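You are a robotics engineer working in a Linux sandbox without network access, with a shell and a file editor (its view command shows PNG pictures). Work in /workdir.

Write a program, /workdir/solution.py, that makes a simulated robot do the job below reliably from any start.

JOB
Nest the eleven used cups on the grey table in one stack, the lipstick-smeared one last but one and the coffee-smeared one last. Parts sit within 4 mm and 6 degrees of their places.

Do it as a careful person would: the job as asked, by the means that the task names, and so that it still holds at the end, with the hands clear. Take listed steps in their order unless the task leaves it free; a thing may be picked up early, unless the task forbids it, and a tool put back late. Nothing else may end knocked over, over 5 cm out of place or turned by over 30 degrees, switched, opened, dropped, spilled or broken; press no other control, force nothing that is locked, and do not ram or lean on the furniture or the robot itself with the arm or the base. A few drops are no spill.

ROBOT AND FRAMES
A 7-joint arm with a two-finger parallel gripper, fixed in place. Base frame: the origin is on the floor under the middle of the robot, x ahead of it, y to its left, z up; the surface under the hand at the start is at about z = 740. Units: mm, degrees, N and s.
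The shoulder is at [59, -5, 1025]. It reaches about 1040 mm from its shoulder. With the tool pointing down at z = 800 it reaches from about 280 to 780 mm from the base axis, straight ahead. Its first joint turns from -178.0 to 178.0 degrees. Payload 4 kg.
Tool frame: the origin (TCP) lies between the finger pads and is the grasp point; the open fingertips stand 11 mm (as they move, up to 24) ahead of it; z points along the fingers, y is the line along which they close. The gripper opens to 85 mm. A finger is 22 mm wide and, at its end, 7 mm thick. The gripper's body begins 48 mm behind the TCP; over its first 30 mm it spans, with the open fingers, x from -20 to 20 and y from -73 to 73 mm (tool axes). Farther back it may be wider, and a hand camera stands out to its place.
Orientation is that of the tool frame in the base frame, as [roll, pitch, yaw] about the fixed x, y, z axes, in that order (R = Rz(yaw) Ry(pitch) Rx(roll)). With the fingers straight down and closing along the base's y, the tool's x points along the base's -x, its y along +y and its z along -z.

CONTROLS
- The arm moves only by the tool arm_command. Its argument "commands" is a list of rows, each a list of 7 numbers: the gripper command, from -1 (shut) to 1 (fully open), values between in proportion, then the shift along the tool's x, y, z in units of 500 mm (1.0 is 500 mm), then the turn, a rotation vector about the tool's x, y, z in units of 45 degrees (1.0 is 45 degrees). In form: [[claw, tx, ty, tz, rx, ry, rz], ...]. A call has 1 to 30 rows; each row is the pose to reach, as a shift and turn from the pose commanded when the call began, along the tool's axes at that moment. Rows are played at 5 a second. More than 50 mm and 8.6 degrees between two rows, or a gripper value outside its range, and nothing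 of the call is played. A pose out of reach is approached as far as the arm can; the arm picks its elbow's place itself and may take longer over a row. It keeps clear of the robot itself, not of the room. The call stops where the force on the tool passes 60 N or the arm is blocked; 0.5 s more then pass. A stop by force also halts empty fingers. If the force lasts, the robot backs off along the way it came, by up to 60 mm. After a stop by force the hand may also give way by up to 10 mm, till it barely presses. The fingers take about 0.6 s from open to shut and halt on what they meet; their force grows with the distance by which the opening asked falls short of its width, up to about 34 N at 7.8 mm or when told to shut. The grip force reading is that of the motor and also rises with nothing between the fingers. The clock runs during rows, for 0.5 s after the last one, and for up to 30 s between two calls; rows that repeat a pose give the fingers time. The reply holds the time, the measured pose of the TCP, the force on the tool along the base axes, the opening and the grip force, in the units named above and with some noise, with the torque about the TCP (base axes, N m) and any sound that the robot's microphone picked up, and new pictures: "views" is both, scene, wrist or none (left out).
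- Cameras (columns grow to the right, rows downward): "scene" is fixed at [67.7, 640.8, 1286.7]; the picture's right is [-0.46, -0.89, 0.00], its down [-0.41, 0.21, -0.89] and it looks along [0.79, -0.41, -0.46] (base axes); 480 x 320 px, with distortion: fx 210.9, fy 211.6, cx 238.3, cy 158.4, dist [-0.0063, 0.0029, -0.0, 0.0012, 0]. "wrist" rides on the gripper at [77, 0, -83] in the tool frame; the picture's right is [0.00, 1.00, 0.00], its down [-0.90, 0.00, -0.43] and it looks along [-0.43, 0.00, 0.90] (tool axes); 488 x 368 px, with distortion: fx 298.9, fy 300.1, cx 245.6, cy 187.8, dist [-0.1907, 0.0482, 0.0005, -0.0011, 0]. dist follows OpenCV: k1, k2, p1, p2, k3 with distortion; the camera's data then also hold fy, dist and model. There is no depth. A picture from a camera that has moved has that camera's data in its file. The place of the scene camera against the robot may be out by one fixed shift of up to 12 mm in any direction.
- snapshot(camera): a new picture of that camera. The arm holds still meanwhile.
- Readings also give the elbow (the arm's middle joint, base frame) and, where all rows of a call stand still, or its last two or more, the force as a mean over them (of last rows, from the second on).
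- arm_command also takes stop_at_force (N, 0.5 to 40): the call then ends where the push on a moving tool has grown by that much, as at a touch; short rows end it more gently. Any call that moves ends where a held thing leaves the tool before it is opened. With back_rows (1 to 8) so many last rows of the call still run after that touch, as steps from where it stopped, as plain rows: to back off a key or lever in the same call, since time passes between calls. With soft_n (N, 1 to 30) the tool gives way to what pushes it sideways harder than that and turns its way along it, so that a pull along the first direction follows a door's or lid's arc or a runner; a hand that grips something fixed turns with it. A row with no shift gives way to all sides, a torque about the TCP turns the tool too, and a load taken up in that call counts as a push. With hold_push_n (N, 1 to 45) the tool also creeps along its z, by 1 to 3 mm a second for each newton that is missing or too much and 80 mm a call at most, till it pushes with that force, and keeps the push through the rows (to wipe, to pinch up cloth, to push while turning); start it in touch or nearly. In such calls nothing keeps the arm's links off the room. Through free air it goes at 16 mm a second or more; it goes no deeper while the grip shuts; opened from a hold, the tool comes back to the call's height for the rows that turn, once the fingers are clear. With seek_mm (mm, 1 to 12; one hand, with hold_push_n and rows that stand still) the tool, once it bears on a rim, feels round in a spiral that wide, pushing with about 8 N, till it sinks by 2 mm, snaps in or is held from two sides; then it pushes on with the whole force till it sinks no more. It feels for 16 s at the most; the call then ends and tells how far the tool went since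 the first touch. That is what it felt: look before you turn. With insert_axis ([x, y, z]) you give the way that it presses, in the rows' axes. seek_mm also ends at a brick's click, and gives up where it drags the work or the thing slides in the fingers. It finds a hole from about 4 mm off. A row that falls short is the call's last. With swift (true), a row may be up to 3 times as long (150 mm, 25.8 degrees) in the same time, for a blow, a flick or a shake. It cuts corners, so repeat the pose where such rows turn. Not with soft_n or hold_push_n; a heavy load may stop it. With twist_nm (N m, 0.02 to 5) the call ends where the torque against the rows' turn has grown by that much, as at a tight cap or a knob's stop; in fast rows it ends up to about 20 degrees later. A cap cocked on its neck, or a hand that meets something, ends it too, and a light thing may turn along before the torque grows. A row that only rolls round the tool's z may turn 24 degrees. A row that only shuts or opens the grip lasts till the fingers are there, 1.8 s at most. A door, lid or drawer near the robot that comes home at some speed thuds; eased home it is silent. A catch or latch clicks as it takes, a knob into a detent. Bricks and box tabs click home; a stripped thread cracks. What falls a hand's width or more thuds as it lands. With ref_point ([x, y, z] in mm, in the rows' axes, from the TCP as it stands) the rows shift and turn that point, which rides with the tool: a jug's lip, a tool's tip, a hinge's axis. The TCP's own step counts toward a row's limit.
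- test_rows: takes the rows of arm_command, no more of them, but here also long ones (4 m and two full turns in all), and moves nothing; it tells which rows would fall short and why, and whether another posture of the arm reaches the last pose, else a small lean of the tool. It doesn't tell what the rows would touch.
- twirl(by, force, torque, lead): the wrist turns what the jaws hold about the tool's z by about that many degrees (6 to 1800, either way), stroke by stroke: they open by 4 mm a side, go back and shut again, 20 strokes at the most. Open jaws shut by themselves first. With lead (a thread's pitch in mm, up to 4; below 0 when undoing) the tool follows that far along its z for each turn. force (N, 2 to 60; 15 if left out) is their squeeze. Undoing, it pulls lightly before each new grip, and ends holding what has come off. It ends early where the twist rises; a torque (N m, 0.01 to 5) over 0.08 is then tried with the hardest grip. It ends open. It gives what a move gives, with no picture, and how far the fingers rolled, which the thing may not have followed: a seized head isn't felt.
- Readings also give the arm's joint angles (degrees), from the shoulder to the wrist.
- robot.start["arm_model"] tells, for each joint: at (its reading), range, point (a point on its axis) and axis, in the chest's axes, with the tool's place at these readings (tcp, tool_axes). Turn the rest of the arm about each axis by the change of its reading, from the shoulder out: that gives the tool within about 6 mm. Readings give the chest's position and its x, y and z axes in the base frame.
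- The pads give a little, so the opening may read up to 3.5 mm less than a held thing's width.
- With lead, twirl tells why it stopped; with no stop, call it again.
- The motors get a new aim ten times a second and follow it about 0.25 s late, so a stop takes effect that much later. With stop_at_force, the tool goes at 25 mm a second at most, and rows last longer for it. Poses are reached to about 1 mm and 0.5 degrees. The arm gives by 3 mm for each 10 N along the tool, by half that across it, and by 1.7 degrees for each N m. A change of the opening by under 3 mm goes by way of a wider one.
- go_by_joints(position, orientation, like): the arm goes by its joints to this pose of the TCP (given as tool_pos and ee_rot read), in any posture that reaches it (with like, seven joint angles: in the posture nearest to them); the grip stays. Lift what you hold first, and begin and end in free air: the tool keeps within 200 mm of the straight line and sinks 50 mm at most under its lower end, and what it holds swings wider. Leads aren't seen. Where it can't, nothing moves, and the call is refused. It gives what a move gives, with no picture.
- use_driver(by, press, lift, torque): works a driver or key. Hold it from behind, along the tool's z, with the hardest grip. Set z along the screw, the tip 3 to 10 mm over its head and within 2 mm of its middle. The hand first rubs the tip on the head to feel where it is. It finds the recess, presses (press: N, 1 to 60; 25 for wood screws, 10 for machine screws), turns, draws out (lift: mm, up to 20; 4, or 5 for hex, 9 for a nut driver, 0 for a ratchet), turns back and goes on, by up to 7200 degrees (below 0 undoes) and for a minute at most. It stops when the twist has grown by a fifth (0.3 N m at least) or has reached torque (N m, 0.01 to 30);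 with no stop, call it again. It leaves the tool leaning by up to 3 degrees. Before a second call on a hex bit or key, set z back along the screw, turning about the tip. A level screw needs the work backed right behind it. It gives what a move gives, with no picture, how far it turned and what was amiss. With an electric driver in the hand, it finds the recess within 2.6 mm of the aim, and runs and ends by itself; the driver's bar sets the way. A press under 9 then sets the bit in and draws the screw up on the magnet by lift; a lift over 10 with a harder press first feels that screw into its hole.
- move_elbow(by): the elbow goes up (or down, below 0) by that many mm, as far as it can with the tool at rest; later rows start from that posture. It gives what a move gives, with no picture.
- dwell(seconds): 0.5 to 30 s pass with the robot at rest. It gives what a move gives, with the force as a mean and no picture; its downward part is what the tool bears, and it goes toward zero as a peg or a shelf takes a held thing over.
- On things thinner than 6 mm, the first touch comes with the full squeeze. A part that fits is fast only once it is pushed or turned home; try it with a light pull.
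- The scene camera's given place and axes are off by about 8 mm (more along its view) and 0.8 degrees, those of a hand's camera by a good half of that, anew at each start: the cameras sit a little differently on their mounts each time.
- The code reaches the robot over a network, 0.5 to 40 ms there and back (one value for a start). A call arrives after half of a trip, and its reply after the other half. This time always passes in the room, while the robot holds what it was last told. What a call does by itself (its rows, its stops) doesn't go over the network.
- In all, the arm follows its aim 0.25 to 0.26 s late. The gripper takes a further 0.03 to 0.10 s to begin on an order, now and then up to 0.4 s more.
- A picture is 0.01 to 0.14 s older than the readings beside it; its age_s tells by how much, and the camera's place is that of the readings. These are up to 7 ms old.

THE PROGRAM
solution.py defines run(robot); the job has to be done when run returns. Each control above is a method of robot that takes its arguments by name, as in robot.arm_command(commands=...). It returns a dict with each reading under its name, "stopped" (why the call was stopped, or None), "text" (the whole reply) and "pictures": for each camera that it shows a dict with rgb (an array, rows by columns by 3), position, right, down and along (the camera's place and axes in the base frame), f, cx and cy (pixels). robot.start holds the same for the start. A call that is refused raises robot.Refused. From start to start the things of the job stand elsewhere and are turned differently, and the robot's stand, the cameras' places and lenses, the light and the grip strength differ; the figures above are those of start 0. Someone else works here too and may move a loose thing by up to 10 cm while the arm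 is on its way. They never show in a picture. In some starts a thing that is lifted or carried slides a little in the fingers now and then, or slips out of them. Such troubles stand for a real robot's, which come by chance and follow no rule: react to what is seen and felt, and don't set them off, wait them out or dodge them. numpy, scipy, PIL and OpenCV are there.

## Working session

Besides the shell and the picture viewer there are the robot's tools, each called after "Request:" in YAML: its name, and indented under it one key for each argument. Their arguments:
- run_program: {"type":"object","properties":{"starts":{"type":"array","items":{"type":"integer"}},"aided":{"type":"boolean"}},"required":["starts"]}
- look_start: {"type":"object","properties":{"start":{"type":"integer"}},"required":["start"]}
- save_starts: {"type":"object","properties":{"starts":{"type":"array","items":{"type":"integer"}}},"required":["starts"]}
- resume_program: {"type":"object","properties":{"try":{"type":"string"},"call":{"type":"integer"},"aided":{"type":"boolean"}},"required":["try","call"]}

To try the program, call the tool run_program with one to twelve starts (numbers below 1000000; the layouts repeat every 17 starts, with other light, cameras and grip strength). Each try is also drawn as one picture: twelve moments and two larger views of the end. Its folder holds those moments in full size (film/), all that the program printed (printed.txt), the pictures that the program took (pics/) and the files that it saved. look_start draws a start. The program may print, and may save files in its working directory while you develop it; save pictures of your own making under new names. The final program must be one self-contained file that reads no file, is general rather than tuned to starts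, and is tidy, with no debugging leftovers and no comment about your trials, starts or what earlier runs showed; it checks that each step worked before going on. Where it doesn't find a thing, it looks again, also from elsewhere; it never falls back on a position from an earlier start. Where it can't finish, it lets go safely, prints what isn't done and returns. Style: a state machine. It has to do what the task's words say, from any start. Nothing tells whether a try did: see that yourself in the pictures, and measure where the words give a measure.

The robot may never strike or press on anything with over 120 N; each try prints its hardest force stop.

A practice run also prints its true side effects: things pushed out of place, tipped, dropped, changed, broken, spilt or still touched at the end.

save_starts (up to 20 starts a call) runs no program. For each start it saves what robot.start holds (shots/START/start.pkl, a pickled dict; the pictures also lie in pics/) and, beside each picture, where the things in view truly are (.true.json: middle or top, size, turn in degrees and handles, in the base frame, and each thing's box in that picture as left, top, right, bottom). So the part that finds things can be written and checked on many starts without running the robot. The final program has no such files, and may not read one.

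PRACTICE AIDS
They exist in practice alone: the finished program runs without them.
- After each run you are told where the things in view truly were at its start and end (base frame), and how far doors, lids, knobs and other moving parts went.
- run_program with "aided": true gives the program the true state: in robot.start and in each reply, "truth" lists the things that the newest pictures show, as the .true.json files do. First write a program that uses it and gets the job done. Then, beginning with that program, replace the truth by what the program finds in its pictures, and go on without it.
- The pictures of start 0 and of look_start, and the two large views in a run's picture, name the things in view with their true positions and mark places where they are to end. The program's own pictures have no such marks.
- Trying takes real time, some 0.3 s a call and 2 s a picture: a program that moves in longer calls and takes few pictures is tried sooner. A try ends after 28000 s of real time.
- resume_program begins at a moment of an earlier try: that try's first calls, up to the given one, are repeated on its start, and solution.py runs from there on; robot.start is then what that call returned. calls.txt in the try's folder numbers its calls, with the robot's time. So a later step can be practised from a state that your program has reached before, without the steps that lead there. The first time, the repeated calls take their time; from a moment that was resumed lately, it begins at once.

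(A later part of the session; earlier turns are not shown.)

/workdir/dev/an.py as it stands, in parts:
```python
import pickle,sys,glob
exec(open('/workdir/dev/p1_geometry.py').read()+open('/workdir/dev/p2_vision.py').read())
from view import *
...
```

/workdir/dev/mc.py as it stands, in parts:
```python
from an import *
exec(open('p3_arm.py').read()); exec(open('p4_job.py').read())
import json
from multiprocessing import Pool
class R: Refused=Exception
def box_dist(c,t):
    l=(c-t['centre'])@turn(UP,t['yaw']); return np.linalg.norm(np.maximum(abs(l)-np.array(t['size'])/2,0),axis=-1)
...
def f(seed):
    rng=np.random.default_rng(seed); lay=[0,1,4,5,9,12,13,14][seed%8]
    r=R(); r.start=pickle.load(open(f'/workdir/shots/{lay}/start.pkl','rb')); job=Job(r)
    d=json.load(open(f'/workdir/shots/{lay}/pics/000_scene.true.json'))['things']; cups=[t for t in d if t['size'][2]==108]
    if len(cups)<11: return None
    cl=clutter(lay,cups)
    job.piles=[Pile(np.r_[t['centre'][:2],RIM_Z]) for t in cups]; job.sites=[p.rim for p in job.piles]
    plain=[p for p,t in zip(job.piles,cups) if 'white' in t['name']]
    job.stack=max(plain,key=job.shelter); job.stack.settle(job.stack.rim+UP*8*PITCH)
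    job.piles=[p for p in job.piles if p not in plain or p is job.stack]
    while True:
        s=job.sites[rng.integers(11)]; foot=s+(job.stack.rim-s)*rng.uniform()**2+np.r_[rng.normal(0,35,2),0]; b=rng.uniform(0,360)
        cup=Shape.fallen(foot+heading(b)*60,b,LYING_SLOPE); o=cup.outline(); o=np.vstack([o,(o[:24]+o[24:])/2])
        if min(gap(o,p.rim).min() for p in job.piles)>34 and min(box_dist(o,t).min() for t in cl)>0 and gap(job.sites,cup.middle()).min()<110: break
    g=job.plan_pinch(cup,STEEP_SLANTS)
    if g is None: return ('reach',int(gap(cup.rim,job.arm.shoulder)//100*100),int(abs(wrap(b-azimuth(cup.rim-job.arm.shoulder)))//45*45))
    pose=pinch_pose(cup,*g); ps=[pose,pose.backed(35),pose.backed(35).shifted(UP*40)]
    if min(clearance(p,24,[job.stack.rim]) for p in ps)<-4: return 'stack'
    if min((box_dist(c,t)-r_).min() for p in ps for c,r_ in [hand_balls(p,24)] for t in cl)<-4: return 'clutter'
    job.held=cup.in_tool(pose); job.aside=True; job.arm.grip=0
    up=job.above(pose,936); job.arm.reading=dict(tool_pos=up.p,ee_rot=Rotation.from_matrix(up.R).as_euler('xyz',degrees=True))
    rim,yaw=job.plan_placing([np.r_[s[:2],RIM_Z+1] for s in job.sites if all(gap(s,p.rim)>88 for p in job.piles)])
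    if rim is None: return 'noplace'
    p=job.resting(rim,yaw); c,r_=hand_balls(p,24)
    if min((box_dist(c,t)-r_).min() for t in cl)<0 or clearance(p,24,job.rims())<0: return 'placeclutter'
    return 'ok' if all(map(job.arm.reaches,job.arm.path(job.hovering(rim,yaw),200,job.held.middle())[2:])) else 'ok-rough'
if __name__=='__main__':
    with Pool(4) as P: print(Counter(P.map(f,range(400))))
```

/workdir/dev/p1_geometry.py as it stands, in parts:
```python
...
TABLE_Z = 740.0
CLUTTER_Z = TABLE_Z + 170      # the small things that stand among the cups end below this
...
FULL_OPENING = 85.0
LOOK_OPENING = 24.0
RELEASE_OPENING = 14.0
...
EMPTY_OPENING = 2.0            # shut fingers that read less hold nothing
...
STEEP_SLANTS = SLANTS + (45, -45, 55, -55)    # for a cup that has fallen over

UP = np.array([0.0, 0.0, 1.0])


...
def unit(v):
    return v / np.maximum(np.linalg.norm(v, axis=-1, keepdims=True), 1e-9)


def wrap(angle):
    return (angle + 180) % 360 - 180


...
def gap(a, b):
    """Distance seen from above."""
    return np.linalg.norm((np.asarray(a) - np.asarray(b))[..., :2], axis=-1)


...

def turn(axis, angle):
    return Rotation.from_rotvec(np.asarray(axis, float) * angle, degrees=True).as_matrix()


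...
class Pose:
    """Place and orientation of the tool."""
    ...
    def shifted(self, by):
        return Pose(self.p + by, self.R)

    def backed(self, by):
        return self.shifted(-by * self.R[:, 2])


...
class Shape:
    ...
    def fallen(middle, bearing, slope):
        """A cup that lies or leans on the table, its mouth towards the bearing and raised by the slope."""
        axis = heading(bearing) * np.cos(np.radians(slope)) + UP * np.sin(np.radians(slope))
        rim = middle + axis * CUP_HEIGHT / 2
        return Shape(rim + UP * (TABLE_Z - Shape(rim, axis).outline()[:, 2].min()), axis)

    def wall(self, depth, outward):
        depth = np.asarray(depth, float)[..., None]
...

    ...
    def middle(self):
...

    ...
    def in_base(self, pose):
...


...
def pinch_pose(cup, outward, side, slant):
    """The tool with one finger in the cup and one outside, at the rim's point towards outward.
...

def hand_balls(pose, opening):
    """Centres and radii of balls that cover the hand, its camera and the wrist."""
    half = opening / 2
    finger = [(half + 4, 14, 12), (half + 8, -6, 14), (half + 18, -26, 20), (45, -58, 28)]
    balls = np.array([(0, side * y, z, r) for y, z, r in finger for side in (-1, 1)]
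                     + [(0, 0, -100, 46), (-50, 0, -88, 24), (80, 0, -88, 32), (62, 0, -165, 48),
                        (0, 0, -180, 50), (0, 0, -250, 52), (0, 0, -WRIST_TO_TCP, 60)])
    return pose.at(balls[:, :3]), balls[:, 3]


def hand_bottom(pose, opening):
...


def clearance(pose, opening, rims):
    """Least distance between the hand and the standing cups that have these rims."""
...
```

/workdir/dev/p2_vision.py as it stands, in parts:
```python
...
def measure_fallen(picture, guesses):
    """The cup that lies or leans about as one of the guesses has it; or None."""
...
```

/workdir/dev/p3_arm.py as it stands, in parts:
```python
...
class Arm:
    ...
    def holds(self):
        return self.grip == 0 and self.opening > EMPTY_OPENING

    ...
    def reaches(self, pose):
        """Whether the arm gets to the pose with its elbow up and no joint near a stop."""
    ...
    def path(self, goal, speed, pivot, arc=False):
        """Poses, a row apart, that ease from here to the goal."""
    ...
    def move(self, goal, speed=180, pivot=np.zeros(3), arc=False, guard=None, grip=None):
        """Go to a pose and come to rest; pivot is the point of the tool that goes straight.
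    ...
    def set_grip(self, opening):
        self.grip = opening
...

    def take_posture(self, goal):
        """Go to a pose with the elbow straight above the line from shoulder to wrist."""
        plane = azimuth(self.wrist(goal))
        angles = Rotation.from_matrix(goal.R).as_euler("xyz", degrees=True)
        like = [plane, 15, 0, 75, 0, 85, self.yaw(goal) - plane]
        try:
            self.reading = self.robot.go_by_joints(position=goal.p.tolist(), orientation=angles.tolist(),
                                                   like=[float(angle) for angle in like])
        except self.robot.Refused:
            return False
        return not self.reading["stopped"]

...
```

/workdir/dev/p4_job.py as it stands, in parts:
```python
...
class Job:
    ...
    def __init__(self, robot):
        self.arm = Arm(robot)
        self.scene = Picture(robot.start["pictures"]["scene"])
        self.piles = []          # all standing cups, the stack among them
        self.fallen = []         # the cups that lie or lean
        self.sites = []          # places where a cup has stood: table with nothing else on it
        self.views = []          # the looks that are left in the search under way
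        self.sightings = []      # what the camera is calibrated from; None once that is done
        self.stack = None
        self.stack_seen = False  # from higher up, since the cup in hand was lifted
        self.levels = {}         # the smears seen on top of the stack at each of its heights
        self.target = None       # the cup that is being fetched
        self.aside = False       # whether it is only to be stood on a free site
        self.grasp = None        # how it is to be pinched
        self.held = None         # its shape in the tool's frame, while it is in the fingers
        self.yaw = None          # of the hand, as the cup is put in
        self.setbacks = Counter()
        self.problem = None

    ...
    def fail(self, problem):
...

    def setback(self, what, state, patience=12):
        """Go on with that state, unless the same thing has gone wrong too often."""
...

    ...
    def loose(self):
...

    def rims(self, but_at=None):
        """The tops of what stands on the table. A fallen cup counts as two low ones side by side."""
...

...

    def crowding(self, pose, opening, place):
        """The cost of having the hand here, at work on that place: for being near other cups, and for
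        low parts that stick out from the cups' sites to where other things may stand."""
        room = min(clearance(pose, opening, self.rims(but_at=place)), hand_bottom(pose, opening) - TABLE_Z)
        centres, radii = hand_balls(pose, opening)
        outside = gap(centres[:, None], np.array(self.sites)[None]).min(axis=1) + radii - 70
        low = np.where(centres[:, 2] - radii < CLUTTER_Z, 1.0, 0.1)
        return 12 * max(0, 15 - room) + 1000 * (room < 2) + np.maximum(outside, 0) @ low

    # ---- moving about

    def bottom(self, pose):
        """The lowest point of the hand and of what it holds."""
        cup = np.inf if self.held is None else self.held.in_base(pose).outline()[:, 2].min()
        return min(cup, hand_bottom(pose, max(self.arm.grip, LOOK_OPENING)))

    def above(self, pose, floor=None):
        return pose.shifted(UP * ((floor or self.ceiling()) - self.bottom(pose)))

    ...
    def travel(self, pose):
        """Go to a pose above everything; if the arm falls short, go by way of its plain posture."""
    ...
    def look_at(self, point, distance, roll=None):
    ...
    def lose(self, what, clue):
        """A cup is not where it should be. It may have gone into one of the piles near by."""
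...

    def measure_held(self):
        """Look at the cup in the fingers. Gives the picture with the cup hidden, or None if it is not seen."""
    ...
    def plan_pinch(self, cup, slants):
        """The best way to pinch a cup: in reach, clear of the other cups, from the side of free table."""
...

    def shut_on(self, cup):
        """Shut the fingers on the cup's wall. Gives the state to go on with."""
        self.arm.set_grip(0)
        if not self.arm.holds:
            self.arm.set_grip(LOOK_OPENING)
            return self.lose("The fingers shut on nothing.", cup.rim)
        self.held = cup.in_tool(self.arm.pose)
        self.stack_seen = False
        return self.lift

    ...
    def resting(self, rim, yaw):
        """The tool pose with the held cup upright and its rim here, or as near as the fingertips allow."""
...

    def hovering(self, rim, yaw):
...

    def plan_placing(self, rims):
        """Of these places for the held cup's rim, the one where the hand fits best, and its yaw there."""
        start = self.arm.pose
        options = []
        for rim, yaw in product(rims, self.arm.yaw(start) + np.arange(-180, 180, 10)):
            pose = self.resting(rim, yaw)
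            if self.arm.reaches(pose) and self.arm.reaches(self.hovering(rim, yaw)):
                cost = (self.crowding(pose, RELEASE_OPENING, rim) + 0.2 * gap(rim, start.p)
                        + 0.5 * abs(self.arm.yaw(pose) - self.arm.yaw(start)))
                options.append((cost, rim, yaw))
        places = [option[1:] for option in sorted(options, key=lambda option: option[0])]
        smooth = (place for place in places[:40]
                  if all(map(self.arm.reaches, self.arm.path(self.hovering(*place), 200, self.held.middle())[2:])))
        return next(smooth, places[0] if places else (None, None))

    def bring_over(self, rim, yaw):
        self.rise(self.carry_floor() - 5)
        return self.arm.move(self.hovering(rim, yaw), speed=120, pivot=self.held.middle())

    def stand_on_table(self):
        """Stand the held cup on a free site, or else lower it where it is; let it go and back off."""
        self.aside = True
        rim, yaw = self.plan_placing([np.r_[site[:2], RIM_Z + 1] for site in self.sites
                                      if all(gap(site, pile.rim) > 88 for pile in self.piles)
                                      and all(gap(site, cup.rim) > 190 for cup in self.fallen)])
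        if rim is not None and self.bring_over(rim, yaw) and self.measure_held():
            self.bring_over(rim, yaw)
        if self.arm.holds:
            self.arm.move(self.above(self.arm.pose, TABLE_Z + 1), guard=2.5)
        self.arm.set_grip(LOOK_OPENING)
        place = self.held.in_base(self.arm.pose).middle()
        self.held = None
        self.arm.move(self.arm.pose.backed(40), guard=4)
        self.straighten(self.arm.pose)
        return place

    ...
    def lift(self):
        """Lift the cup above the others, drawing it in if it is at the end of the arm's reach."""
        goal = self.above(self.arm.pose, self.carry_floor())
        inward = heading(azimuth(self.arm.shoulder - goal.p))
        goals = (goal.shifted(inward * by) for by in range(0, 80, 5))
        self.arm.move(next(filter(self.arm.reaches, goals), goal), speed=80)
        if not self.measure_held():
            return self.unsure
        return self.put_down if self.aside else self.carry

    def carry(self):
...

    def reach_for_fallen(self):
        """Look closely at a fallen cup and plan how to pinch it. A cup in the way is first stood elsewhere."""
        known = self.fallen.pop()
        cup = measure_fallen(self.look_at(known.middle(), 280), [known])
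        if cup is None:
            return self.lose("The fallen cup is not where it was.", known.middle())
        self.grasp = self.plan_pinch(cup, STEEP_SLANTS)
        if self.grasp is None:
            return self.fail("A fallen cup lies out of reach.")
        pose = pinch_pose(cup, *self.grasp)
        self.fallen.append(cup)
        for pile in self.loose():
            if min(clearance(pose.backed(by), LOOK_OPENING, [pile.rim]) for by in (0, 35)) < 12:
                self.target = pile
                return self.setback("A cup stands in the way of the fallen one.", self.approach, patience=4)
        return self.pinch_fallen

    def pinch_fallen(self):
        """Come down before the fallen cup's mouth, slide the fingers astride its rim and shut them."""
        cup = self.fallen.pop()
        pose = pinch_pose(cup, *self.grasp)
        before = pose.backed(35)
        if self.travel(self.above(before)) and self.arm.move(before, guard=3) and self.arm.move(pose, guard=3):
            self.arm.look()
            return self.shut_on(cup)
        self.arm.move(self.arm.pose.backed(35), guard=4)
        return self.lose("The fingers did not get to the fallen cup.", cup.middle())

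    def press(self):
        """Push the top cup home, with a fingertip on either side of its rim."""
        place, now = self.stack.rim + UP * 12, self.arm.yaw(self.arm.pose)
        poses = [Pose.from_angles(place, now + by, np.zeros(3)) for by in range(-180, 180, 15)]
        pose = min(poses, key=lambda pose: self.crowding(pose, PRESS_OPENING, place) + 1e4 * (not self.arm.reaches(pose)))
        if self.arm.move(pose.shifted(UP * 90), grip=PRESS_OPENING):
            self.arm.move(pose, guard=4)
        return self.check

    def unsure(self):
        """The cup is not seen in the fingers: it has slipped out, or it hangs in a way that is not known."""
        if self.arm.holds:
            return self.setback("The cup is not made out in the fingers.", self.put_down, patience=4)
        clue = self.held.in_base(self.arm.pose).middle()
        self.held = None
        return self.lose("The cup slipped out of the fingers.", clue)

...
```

```bash
cd /workdir/dev; cat > ed.py <<'E'
s=name=None
def edit(f):
    global s,name
    if name: open(name,'w').write(s)
    name=f
    if f: s=open(f).read()
def rep(a,b,n=1):
    global s
    assert s.count(a)==n,(a,s.count(a))
    s=s.replace(a,b)
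def cut(a,b,new=''):
    global s
    i=s.index(a); j=s.index(b,i); s=s[:i]+new+s[j:]
E
python3 - <<'E'
from ed import *
edit('p1_geometry.py')
rep('''\nUP = np.array''','''CLASP_DEPTH = 45.0             # where a lying cup is taken across its body
CLASP_OPENING = 65.5           # a little less than its width there, so as not to crush it
LEAST_GRIP = 0.5               # such a light hold reads more than this

UP = np.array''')
rep('def hand_balls(','''def clasp_pose(cup, slant, tip):
    """The tool with a finger on either side of a lying cup's body, and the camera at the mouth's end.

    slant leans the hand towards the mouth; tip turns it round the cup's axis.
    """
    y = turn(cup.axis, tip) @ unit(np.cross(cup.axis, UP))
    z = turn(y, -slant) @ np.cross(cup.axis, y)
    return Pose(cup.rim - CLASP_DEPTH * cup.axis - 4 * z, np.column_stack([np.cross(y, z), y, z]))


def hand_balls(''')
edit('p3_arm.py')
rep('return self.grip == 0 and self.opening > EMPTY_OPENING','return self.opening > EMPTY_OPENING and self.reading["grip_force"] > LEAST_GRIP')
rep('''    def take_posture(''','''    def let_go(self):
        self.set_grip(min(self.grip + LOOK_OPENING, FULL_OPENING))

    def take_posture(''')
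edit('p4_job.py')
rep('''        self.grasp = None        # how it is to be pinched''','''        self.grasp = None        # how it is to be taken''')
rep('''    def shut_on(self, cup):
        """Shut the fingers on the cup's wall. Gives the state to go on with."""
        self.arm.set_grip(0)
        if not self.arm.holds:
            self.arm.set_grip(LOOK_OPENING)
''','''    def plan_clasp(self, cup):
        """The best pose for taking a fallen cup across its body."""
        options = []
        for slant, tip in product((18, 10, 2), (0, 10, -10, 20, -20, 30, -30)):
            pose = clasp_pose(cup, slant, tip)
            if self.arm.reaches(pose) and self.arm.reaches(self.above(pose)):
                options.append((self.crowding(pose, FULL_OPENING, None) + 2 * abs(tip) - 6 * slant, pose))
        return min(options, key=lambda option: option[0])[1] if options else None

    def shut_on(self, cup, opening=0):
        """Shut the fingers on the cup. Gives the state to go on with."""
        self.arm.set_grip(opening)
        if not self.arm.holds:
            self.arm.let_go()
''')
rep('''        if rim is not None and self.bring_over(rim, yaw) and self.measure_held():
''','''        if rim is not None and self.bring_over(rim, yaw) and self.arm.grip == 0 and self.measure_held():
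''')
rep('''        self.arm.set_grip(LOOK_OPENING)
        place = self.held.in_base(self.arm.pose).middle()
        self.held = None
        self.arm.move(self.arm.pose.backed(40), guard=4)
''','''        self.arm.let_go()
        place = self.held.in_base(self.arm.pose).middle()
        self.held = None
        self.arm.move(self.arm.pose.backed(55), guard=4)
''')
rep('''        if not self.measure_held():
            return self.unsure
        return self.put_down if self.aside else self.carry
''','''        if self.aside and self.arm.holds:
            return self.put_down
        return self.carry if self.measure_held() else self.unsure
''')
rep('cost = (self.crowding(pose, RELEASE_OPENING, rim) + 0.2','cost = (WGT * self.crowding(pose, self.arm.grip + RELEASE_OPENING, rim) + 0.2')
cut('    def reach_for_fallen(self):','    def press(self):','''    def reach_for_fallen(self):
        """Look closely at a fallen cup and plan to pinch it, or to clasp it if its mouth is out of reach.

        A cup that stands in the way is first put elsewhere.
        """
        known = self.fallen.pop()
        cup = measure_fallen(self.look_at(known.middle(), 280), [known])
        if cup is None:
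            return self.lose("The fallen cup is not where it was.", known.middle())
        pinch = self.plan_pinch(cup, STEEP_SLANTS)
        if pinch is not None:
            self.grasp = pinch_pose(cup, *pinch), LOOK_OPENING, 0
        else:
            self.grasp = self.plan_clasp(cup), FULL_OPENING, CLASP_OPENING
        self.fallen.append(cup)
        pose, opening, _ = self.grasp
        if pose is None:
            return self.fail("A fallen cup lies out of reach.")
        for pile in self.loose():
            if min(clearance(pose.backed(by), opening, [pile.rim]) for by in (0, 35)) < 12:
                self.target = pile
                return self.setback("A cup stands in the way of the fallen one.", self.approach, patience=4)
        return self.take_fallen

    def take_fallen(self):
        """Come down near the fallen cup, go in along the fingers and shut them."""
        cup = self.fallen.pop()
        pose, opening, shut = self.grasp
        near = pose.backed(35)
        if (self.travel(self.above(near)) and self.arm.move(near, guard=3, grip=opening)
                and self.arm.move(pose, guard=3)):
            return self.shut_on(cup, shut)
        self.arm.move(self.arm.pose.backed(35), guard=4)
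        return self.lose("The fingers did not get to the fallen cup.", cup.middle())

''')
rep('''        clue = self.held.in_base(self.arm.pose).middle()
        self.held = None
''','''        self.arm.let_go()
        clue = self.held.in_base(self.arm.pose).middle()
        self.held = None
''')
edit('mc.py')
cut("    g=job.plan_pinch","    if min(clearance(p,24",'''    g=job.plan_pinch(cup,STEEP_SLANTS); op=24 if g else 85; K='pinch' if g else 'clasp'
    pose=pinch_pose(cup,*g) if g else job.plan_clasp(cup)
    if pose is None: return 'reach'
    ps=[pose,pose.backed(35),pose.backed(35).shifted(UP*40)]
''')
import ed
ed.s=ed.s.replace('(p,24','(p,op').replace("return '","return K+' ").replace("job.arm.grip=0","job.arm.grip=0 if g else 65.5").replace("else 'ok-rough'","else K+' ok-rough'").replace("class R:","WGT=float(sys.argv[1])\nclass R:")
edit(None)
E
python3 mc.py 1; python3 mc.py 4
```

```text
Counter({'pinch ok': 308, 'clasp placeclutter': 38, 'clasp ok': 24, 'pinch placeclutter': 11, 'clasp reach': 6, 'pinch clutter': 6, 'pinch stack': 4, 'clasp clutter': 3})
Counter({'pinch ok': 304, 'clasp placeclutter': 44, 'clasp ok': 18, 'pinch placeclutter': 15, 'clasp reach': 6, 'pinch clutter': 6, 'pinch stack': 4, 'clasp clutter': 3})
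```

```bash
cd /workdir/dev; python3 - <<'E'
from ed import *
edit('mc.py')
rep("return K+' placeclutter'","return (K,'place',lay,*min([((box_dist(c,t)-r_).min().round(),t['name'],int((box_dist(c,t)-r_).argmin())) for t in cl]+[(round(clearance(p,op,job.rims())),'cup',0)])[1:],tuple(rim[:2].astype(int).tolist()),round(wrap(yaw)/20)*20)")
rep("print(Counter(P.map(f,range(400))))","[print(k,v) for k,v in Counter(P.map(f,range(400))).most_common(22)]")
edit(None)
E
python3 mc.py 2
```

```text
pinch ok 304
clasp ok 20
('clasp', 'place', 12, 'square post', 13, (705, -253), -80) 7
clasp reach 6
pinch clutter 6
('pinch', 'place', 14, 'square post', 11, (338, -468), 60) 5
('pinch', 'place', 13, 'square post', 11, (690, -208), 60) 5
('clasp', 'place', 9, 'cup', 0, (513, 39), -40) 4
('clasp', 'place', 1, 'cup', 0, (285, 341), 0) 4
('clasp', 'place', 4, 'square post', 13, (708, -239), -100) 4
pinch stack 4
('clasp', 'place', 12, 'square post', 13, (705, -253), -100) 3
('clasp', 'place', 0, 'square post', 13, (758, -79), -80) 3
('clasp', 'place', 4, 'cup', 0, (513, -31), -40) 3
clasp clutter 3
('clasp', 'place', 5, 'cup', 0, (341, 65), 80) 2
('pinch', 'place', 5, 'square post', 11, (332, -452), 20) 2
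('clasp', 'place', 13, 'square post', 13, (690, -208), -100) 2
('pinch', 'place', 5, 'square post', 11, (332, -452), 0) 2
('clasp', 'place', 9, 'square post', 14, (702, -174), -100) 1
('clasp', 'place', 14, 'cup', 0, (341, -235), -100) 1
('clasp', 'place', 14, 'cup', 0, (341, 15), 80) 1
```

```bash
cd /workdir/dev; python3 - <<'E'
from ed import *
edit('p4_job.py')
cut('    def crowding(','    # ---- moving about','''    def crowding(self, pose, opening, place):
        """The cost of having the hand here, at work on that place: for being near other cups, and for low
        parts that stick out, beyond the cups' sites and the arm's way to them, to where other things may stand."""
        room = min(clearance(pose, opening, self.rims(but_at=place)), hand_bottom(pose, opening) - TABLE_Z)
        centres, radii = hand_balls(pose, opening)
        sites = np.array(self.sites)
        inward = unit((self.arm.shoulder - sites) * [1, 1, 0])
        clear = np.vstack([sites + by * inward for by in (0, 70, 140)])
        outside = gap(centres[:, None], clear[None]).min(axis=1) + radii - 70
        low = np.where(centres[:, 2] - radii < CLUTTER_Z, 1.0, 0.1)
        return 12 * max(0, 15 - room) + 1000 * (room < 2) + np.maximum(outside, 0) @ low

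''')
edit(None)
E
python3 mc.py 1;echo; python3 mc.py 4
```

```text
pinch ok 317
clasp ok 43
clasp reach 6
pinch clutter 6
pinch stack 4
('clasp', 'place', 1, 'cup', 0, (35, 341), 160) 3
('clasp', 'place', 9, 'cup', 0, (332, 217), 120) 3
('clasp', 'place', 14, 'cup', 0, (341, 15), 60) 3
clasp clutter 3
('clasp', 'place', 5, 'cup', 0, (341, 65), 80) 2
('clasp', 'place', 12, 'square post', 13, (705, -253), -80) 2
('clasp', 'place', 9, 'cup', 0, (513, 39), -40) 1
('pinch', 'place', 14, 'square post', 11, (338, -468), 60) 1
('clasp', 'place', 1, 'cup', 0, (285, 341), 0) 1
('pinch', 'place', 5, 'cup', 0, (341, -185), -140) 1
('clasp', 'place', 4, 'cup', 0, (513, -31), -40) 1
('clasp', 'place', 1, 'cup', 0, (285, 341), 20) 1
('clasp', 'place', 0, 'cup', 0, (513, 110), -40) 1
('clasp', 'place', 5, 'cup', 0, (318, -305), -100) 1

pinch ok 318
clasp ok 44
clasp reach 6
pinch clutter 6
('clasp', 'place', 9, 'cup', 0, (332, 217), 120) 4
('clasp', 'place', 1, 'cup', 0, (35, 341), 160) 4
pinch stack 4
clasp clutter 3
('clasp', 'place', 5, 'cup', 0, (341, 65), 80) 2
('clasp', 'place', 14, 'cup', 0, (341, 15), 60) 2
('pinch', 'place', 14, 'square post', 11, (338, -468), 60) 1
('clasp', 'place', 14, 'cup', 0, (341, 15), 80) 1
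('clasp', 'place', 1, 'cup', 0, (285, 341), 20) 1
('clasp', 'place', 12, 'square post', 13, (705, -253), -80) 1
('clasp', 'place', 0, 'cup', 0, (513, 110), -40) 1
('clasp', 'place', 5, 'cup', 0, (318, -305), -100) 1
('clasp', 'place', 12, 'cup', 0, (478, -66), -60) 1
```

```bash
cd /workdir/dev; python3 - <<'E'
from ed import *
edit('p4_job.py')
cut('    def plan_placing(','    def bring_over(','''    def plan_placing(self, rims):
        """Of these places for the held cup's rim, the one where the hand fits best, and its yaw there."""
        start = self.arm.pose
        options = []
        for rim, yaw in product(rims, self.arm.yaw(start) + np.arange(-180, 180, 10)):
            pose, over = self.resting(rim, yaw), self.hovering(rim, yaw)
            if self.arm.reaches(pose) and self.arm.reaches(over):
                way = self.arm.path(over, 1000, self.held.middle())[2::3]
                cost = (self.crowding(pose, self.arm.grip + LOOK_OPENING, rim) + 0.2 * gap(rim, start.p)
                        + 0.5 * abs(self.arm.yaw(pose) - self.arm.yaw(start))
                        + 150 * (not all(map(self.arm.reaches, way))))
                options.append((cost, (rim, yaw)))
        return cheapest(options) or (None, None)

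''')
rep('return min(options, key=lambda option: option[0])[1] if options else None','return cheapest(options)',2)
rep('return min(options, key=lambda option: option[0])[1]','return cheapest(options)')
edit('p1_geometry.py')
rep('def turn(axis, angle):','''def cheapest(options):
    """Of (cost, choice) pairs, the choice that costs least; None if there is none."""
    return min(options, key=lambda option: option[0])[1] if options else None


def turn(axis, angle):''')
edit(None)
E
time python3 mc.py 1
```

```text
pinch ok 311
clasp ok 41
pinch ok-rough 7
clasp reach 6
pinch clutter 6
pinch stack 4
('clasp', 'place', 9, 'cup', 0, (332, 217), 120) 3
('clasp', 'place', 14, 'cup', 0, (341, 15), 60) 3
clasp clutter 3
('clasp', 'place', 5, 'cup', 0, (341, 65), 80) 2
clasp ok-rough 2
('clasp', 'place', 12, 'square post', 13, (705, -253), -80) 2
('clasp', 'place', 9, 'cup', 0, (513, 39), -40) 1
('pinch', 'place', 14, 'square post', 11, (338, -468), 60) 1
('clasp', 'place', 13, 'cup', 0, (513, -31), -40) 1
('clasp', 'place', 1, 'cup', 0, (160, 341), 160) 1
('clasp', 'place', 4, 'cup', 0, (513, -31), -40) 1
('clasp', 'place', 1, 'cup', 0, (285, 341), 20) 1
('clasp', 'place', 1, 'cup', 0, (35, 341), 140) 1
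('clasp', 'place', 1, 'cup', 0, (35, 341), 160) 1
('clasp', 'place', 0, 'cup', 0, (513, 110), -40) 1
('clasp', 'place', 5, 'cup', 0, (318, -305), -100) 1
real	2m19.558s
user	4m35.336s
sys	0m0.834s
```

```bash
cd /workdir/dev && ls && cat build.sh && wc -l p*.py && cat p1_geometry.py
```

```text
an.py
build.sh
dump.py
e1.py
e2.py
e3.py
ed.py
h_res.py
h_resume19.py
h_tip.py
hook1.py
lib.py
mc.py
mkresume.py
old_p4_007.py
p1.clasp.bak
p1_geometry.py
p2_vision.py
p3_arm.py
p4_job.009.bak
p4_job.clasp.bak
p4_job.py
per0.py
rec.py
t0.py
t1.py
t10.py
t11.py
t12.py
t13.py
t14.py
t15.py
t16.py
t17.py
t18.py
t19.py
t2.py
t20.py
t3.py
t4.py
t5.py
t6.py
t7.py
t8.py
t9.py
view.py
wrap.py
#!/bin/sh
# usage: build.sh [extra files]   (dev build);  build.sh final
cd /workdir/dev
if [ "$1" = final ]; then cat p1_geometry.py p2_vision.py p3_arm.py p4_job.py > ../solution.py
else cat p1_geometry.py p2_vision.py p3_arm.py p4_job.py wrap.py "$@" > ../solution.py; fi
python3 -m py_compile ../solution.py
  219 p1_geometry.py
  312 p2_vision.py
  115 p3_arm.py
  589 p4_job.py
   44 per0.py
 1279 total
"""Nest eleven paper cups in one stack, the lipstick one last but one and the coffee one last.

The hand camera finds the cups and their smears. Each cup is pinched at its rim, measured in the
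hand, and lowered upright into the stack. Units: mm, degrees, N; base frame unless said otherwise.
"""
from collections import Counter
from dataclasses import dataclass
from itertools import pairwise, product

import cv2
import numpy as np
from scipy.ndimage import gaussian_filter1d
from scipy.optimize import least_squares
from scipy.spatial.transform import Rotation

CUP_COUNT = 11
TABLE_Z = 740.0
CLUTTER_Z = TABLE_Z + 170      # the small things that stand among the cups end below this

# The cup. Depths count from the middle of its rolled rim towards its foot.
CUP_HEIGHT = 107.8
RIM_RADIUS = 39.9
BEAD = 1.6
WALL_RADIUS = 38.45
TAPER = 0.105
BAND_EDGES = ((38.8, -1), (51.6, 1), (89.5, -1))    # depth, and the way in which the red lies
PITCH = 7.1                                         # rise of the stack with each cup
RIM_Z = TABLE_Z + CUP_HEIGHT
LYING_SLOPE = 7.6                                   # of the axis of a cup that lies on its side
LEAST_PINK = 0.10                                   # what counts as a smear of lipstick
LEAST_BROWN = 0.21                                  # and of coffee

# The arm and the hand.
UPPER_ARM = 421.0
FOREARM = 315.0
WRIST_TO_TCP = 309.5
WRIST_REACH = (275.0, 715.0)
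WRIST_BEND = (12.0, 110.0)
MAX_ROLL = 130.0               # turn of the hand against the arm's plane
CAMERA_AT = np.array([77.0, 0.0, -83.0])
TIP_AHEAD = 24.0               # of the TCP, with the fingers nearly shut
FULL_OPENING = 85.0
LOOK_OPENING = 24.0
RELEASE_OPENING = 14.0
PRESS_OPENING = 73.0           # a fingertip over either side of a rim
EMPTY_OPENING = 2.0            # shut fingers that read less hold nothing
PINCH_DEPTH = 30.0
SLANTS = (0, 12, -12, 24, -24, 34, -34)
STEEP_SLANTS = SLANTS + (45, -45, 55, -55)    # for a cup that has fallen over
CLASP_DEPTH = 45.0             # where a lying cup is taken across its body
CLASP_OPENING = 65.5           # a little less than its width there, so as not to crush it
LEAST_GRIP = 0.5               # such a light hold reads more than this

UP = np.array([0.0, 0.0, 1.0])


# ---------------------------------------------------------------------------------- geometry

def unit(v):
    return v / np.maximum(np.linalg.norm(v, axis=-1, keepdims=True), 1e-9)


def wrap(angle):
    return (angle + 180) % 360 - 180


def azimuth(v):
    return np.degrees(np.arctan2(v[1], v[0]))


def heading(angle):
    return np.array([np.cos(np.radians(angle)), np.sin(np.radians(angle)), 0.0])


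def gap(a, b):
    """Distance seen from above."""
    return np.linalg.norm((np.asarray(a) - np.asarray(b))[..., :2], axis=-1)


def angle_between(a, b):
    return np.degrees(np.arccos(np.clip(a @ b, -1, 1)))


def cheapest(options):
    """Of (cost, choice) pairs, the choice that costs least; None if there is none."""
    return min(options, key=lambda option: option[0])[1] if options else None


def turn(axis, angle):
    return Rotation.from_rotvec(np.asarray(axis, float) * angle, degrees=True).as_matrix()


def swing(a, b):
    """The smallest rotation that takes direction a to direction b."""
    return turn(unit(np.cross(a, b)), angle_between(a, b))


def circle(axis, count):
    """Evenly spread unit vectors across an axis."""
    first = unit(np.cross(axis, [0.3, 0.5, 0.1] if abs(axis[2]) > 0.7 else UP))
    t = np.arange(count)[:, None] * 2 * np.pi / count
    return np.cos(t) * first + np.sin(t) * np.cross(axis, first)


@dataclass
class Pose:
    """Place and orientation of the tool."""
    p: np.ndarray
    R: np.ndarray

    @staticmethod
    def from_angles(p, yaw, lean):
        """The tool's x points to yaw; lean is a rotation vector that tips it from straight down."""
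        x = heading(yaw)
        return Pose(p, np.column_stack([x, np.cross(-UP, x), -UP]) @ turn(lean, 1))

    def angles(self):
        level = swing(self.R[:, 2], -UP) @ self.R
        return azimuth(level[:, 0]), Rotation.from_matrix(level.T @ self.R).as_rotvec(degrees=True)

    def at(self, local):
        return self.p + np.asarray(local, float) @ self.R.T

    def turn_to(self, other):
        return np.degrees(Rotation.from_matrix(self.R.T @ other.R).magnitude())

    def shifted(self, by):
        return Pose(self.p + by, self.R)

    def backed(self, by):
        return self.shifted(-by * self.R[:, 2])


@dataclass
class Shape:
    """Where a cup is: the middle of its rim, and its axis from foot to rim."""
    rim: np.ndarray
    axis: np.ndarray

    @staticmethod
    def fallen(middle, bearing, slope):
        """A cup that lies or leans on the table, its mouth towards the bearing and raised by the slope."""
        axis = heading(bearing) * np.cos(np.radians(slope)) + UP * np.sin(np.radians(slope))
        rim = middle + axis * CUP_HEIGHT / 2
        return Shape(rim + UP * (TABLE_Z - Shape(rim, axis).outline()[:, 2].min()), axis)

    def wall(self, depth, outward):
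        depth = np.asarray(depth, float)[..., None]
        return self.rim - depth * self.axis + (WALL_RADIUS - TAPER * depth) * outward

    def outline(self):
        """Points whose hull is the cup."""
        around = circle(self.axis, 24)
        return np.vstack([self.rim + (RIM_RADIUS + BEAD) * around, self.wall(CUP_HEIGHT, around)])

    def middle(self):
        return self.rim - self.axis * CUP_HEIGHT / 2

    def in_tool(self, pose):
        return Shape((self.rim - pose.p) @ pose.R, self.axis @ pose.R)

    def in_base(self, pose):
        return Shape(pose.at(self.rim), pose.R @ self.axis)


def pinch_lean(slant):
    """The angle by which the flat pads hold a cup's axis off their own plane."""
    return 8.5 + 0.15 * min(abs(slant), 30)


def pinch_pose(cup, outward, side, slant):
    """The tool with one finger in the cup and one outside, at the rim's point towards outward.

    side picks which finger is outside; slant turns the hand about the line along which it closes.
    """
    lean = np.radians(pinch_lean(slant))
    z = -cup.axis * np.cos(lean) - outward * np.sin(lean)
    y = side * (outward * np.cos(lean) - cup.axis * np.sin(lean))
    R = np.column_stack([np.cross(y, z), y, z]) @ turn([0, 1, 0], slant)
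    depth = PINCH_DEPTH - slant ** 2 / 220
    return Pose(cup.rim + outward * (RIM_RADIUS - 0.8) + R[:, 2] * (depth - TIP_AHEAD), R)


def clasp_pose(cup, slant, tip):
    """The tool with a finger on either side of a lying cup's body, and the camera at the mouth's end.

    slant leans the hand towards the mouth; tip turns it round the cup's axis.
    """
    y = turn(cup.axis, tip) @ unit(np.cross(cup.axis, UP))
    z = turn(y, -slant) @ np.cross(cup.axis, y)
    return Pose(cup.rim - CLASP_DEPTH * cup.axis - 4 * z, np.column_stack([np.cross(y, z), y, z]))


def hand_balls(pose, opening):
    """Centres and radii of balls that cover the hand, its camera and the wrist."""
    half = opening / 2
    finger = [(half + 4, 14, 12), (half + 8, -6, 14), (half + 18, -26, 20), (45, -58, 28)]
    balls = np.array([(0, side * y, z, r) for y, z, r in finger for side in (-1, 1)]
                     + [(0, 0, -100, 46), (-50, 0, -88, 24), (80, 0, -88, 32), (62, 0, -165, 48),
                        (0, 0, -180, 50), (0, 0, -250, 52), (0, 0, -WRIST_TO_TCP, 60)])
    return pose.at(balls[:, :3]), balls[:, 3]


def hand_bottom(pose, opening):
    centres, radii = hand_balls(pose, opening)
    return (centres[:, 2] - radii).min()


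def clearance(pose, opening, rims):
    """Least distance between the hand and the standing cups that have these rims."""
    if not len(rims):
        return np.inf
    centres, radii = hand_balls(pose, opening)
    rims = np.asarray(rims)
    beside = np.maximum(gap(centres[:, None], rims[None]) - RIM_RADIUS - BEAD, 0)
    above = np.maximum(centres[:, None, 2] - rims[None, :, 2] - BEAD, 0)
    return (np.hypot(beside, above) - radii[:, None]).min()
```

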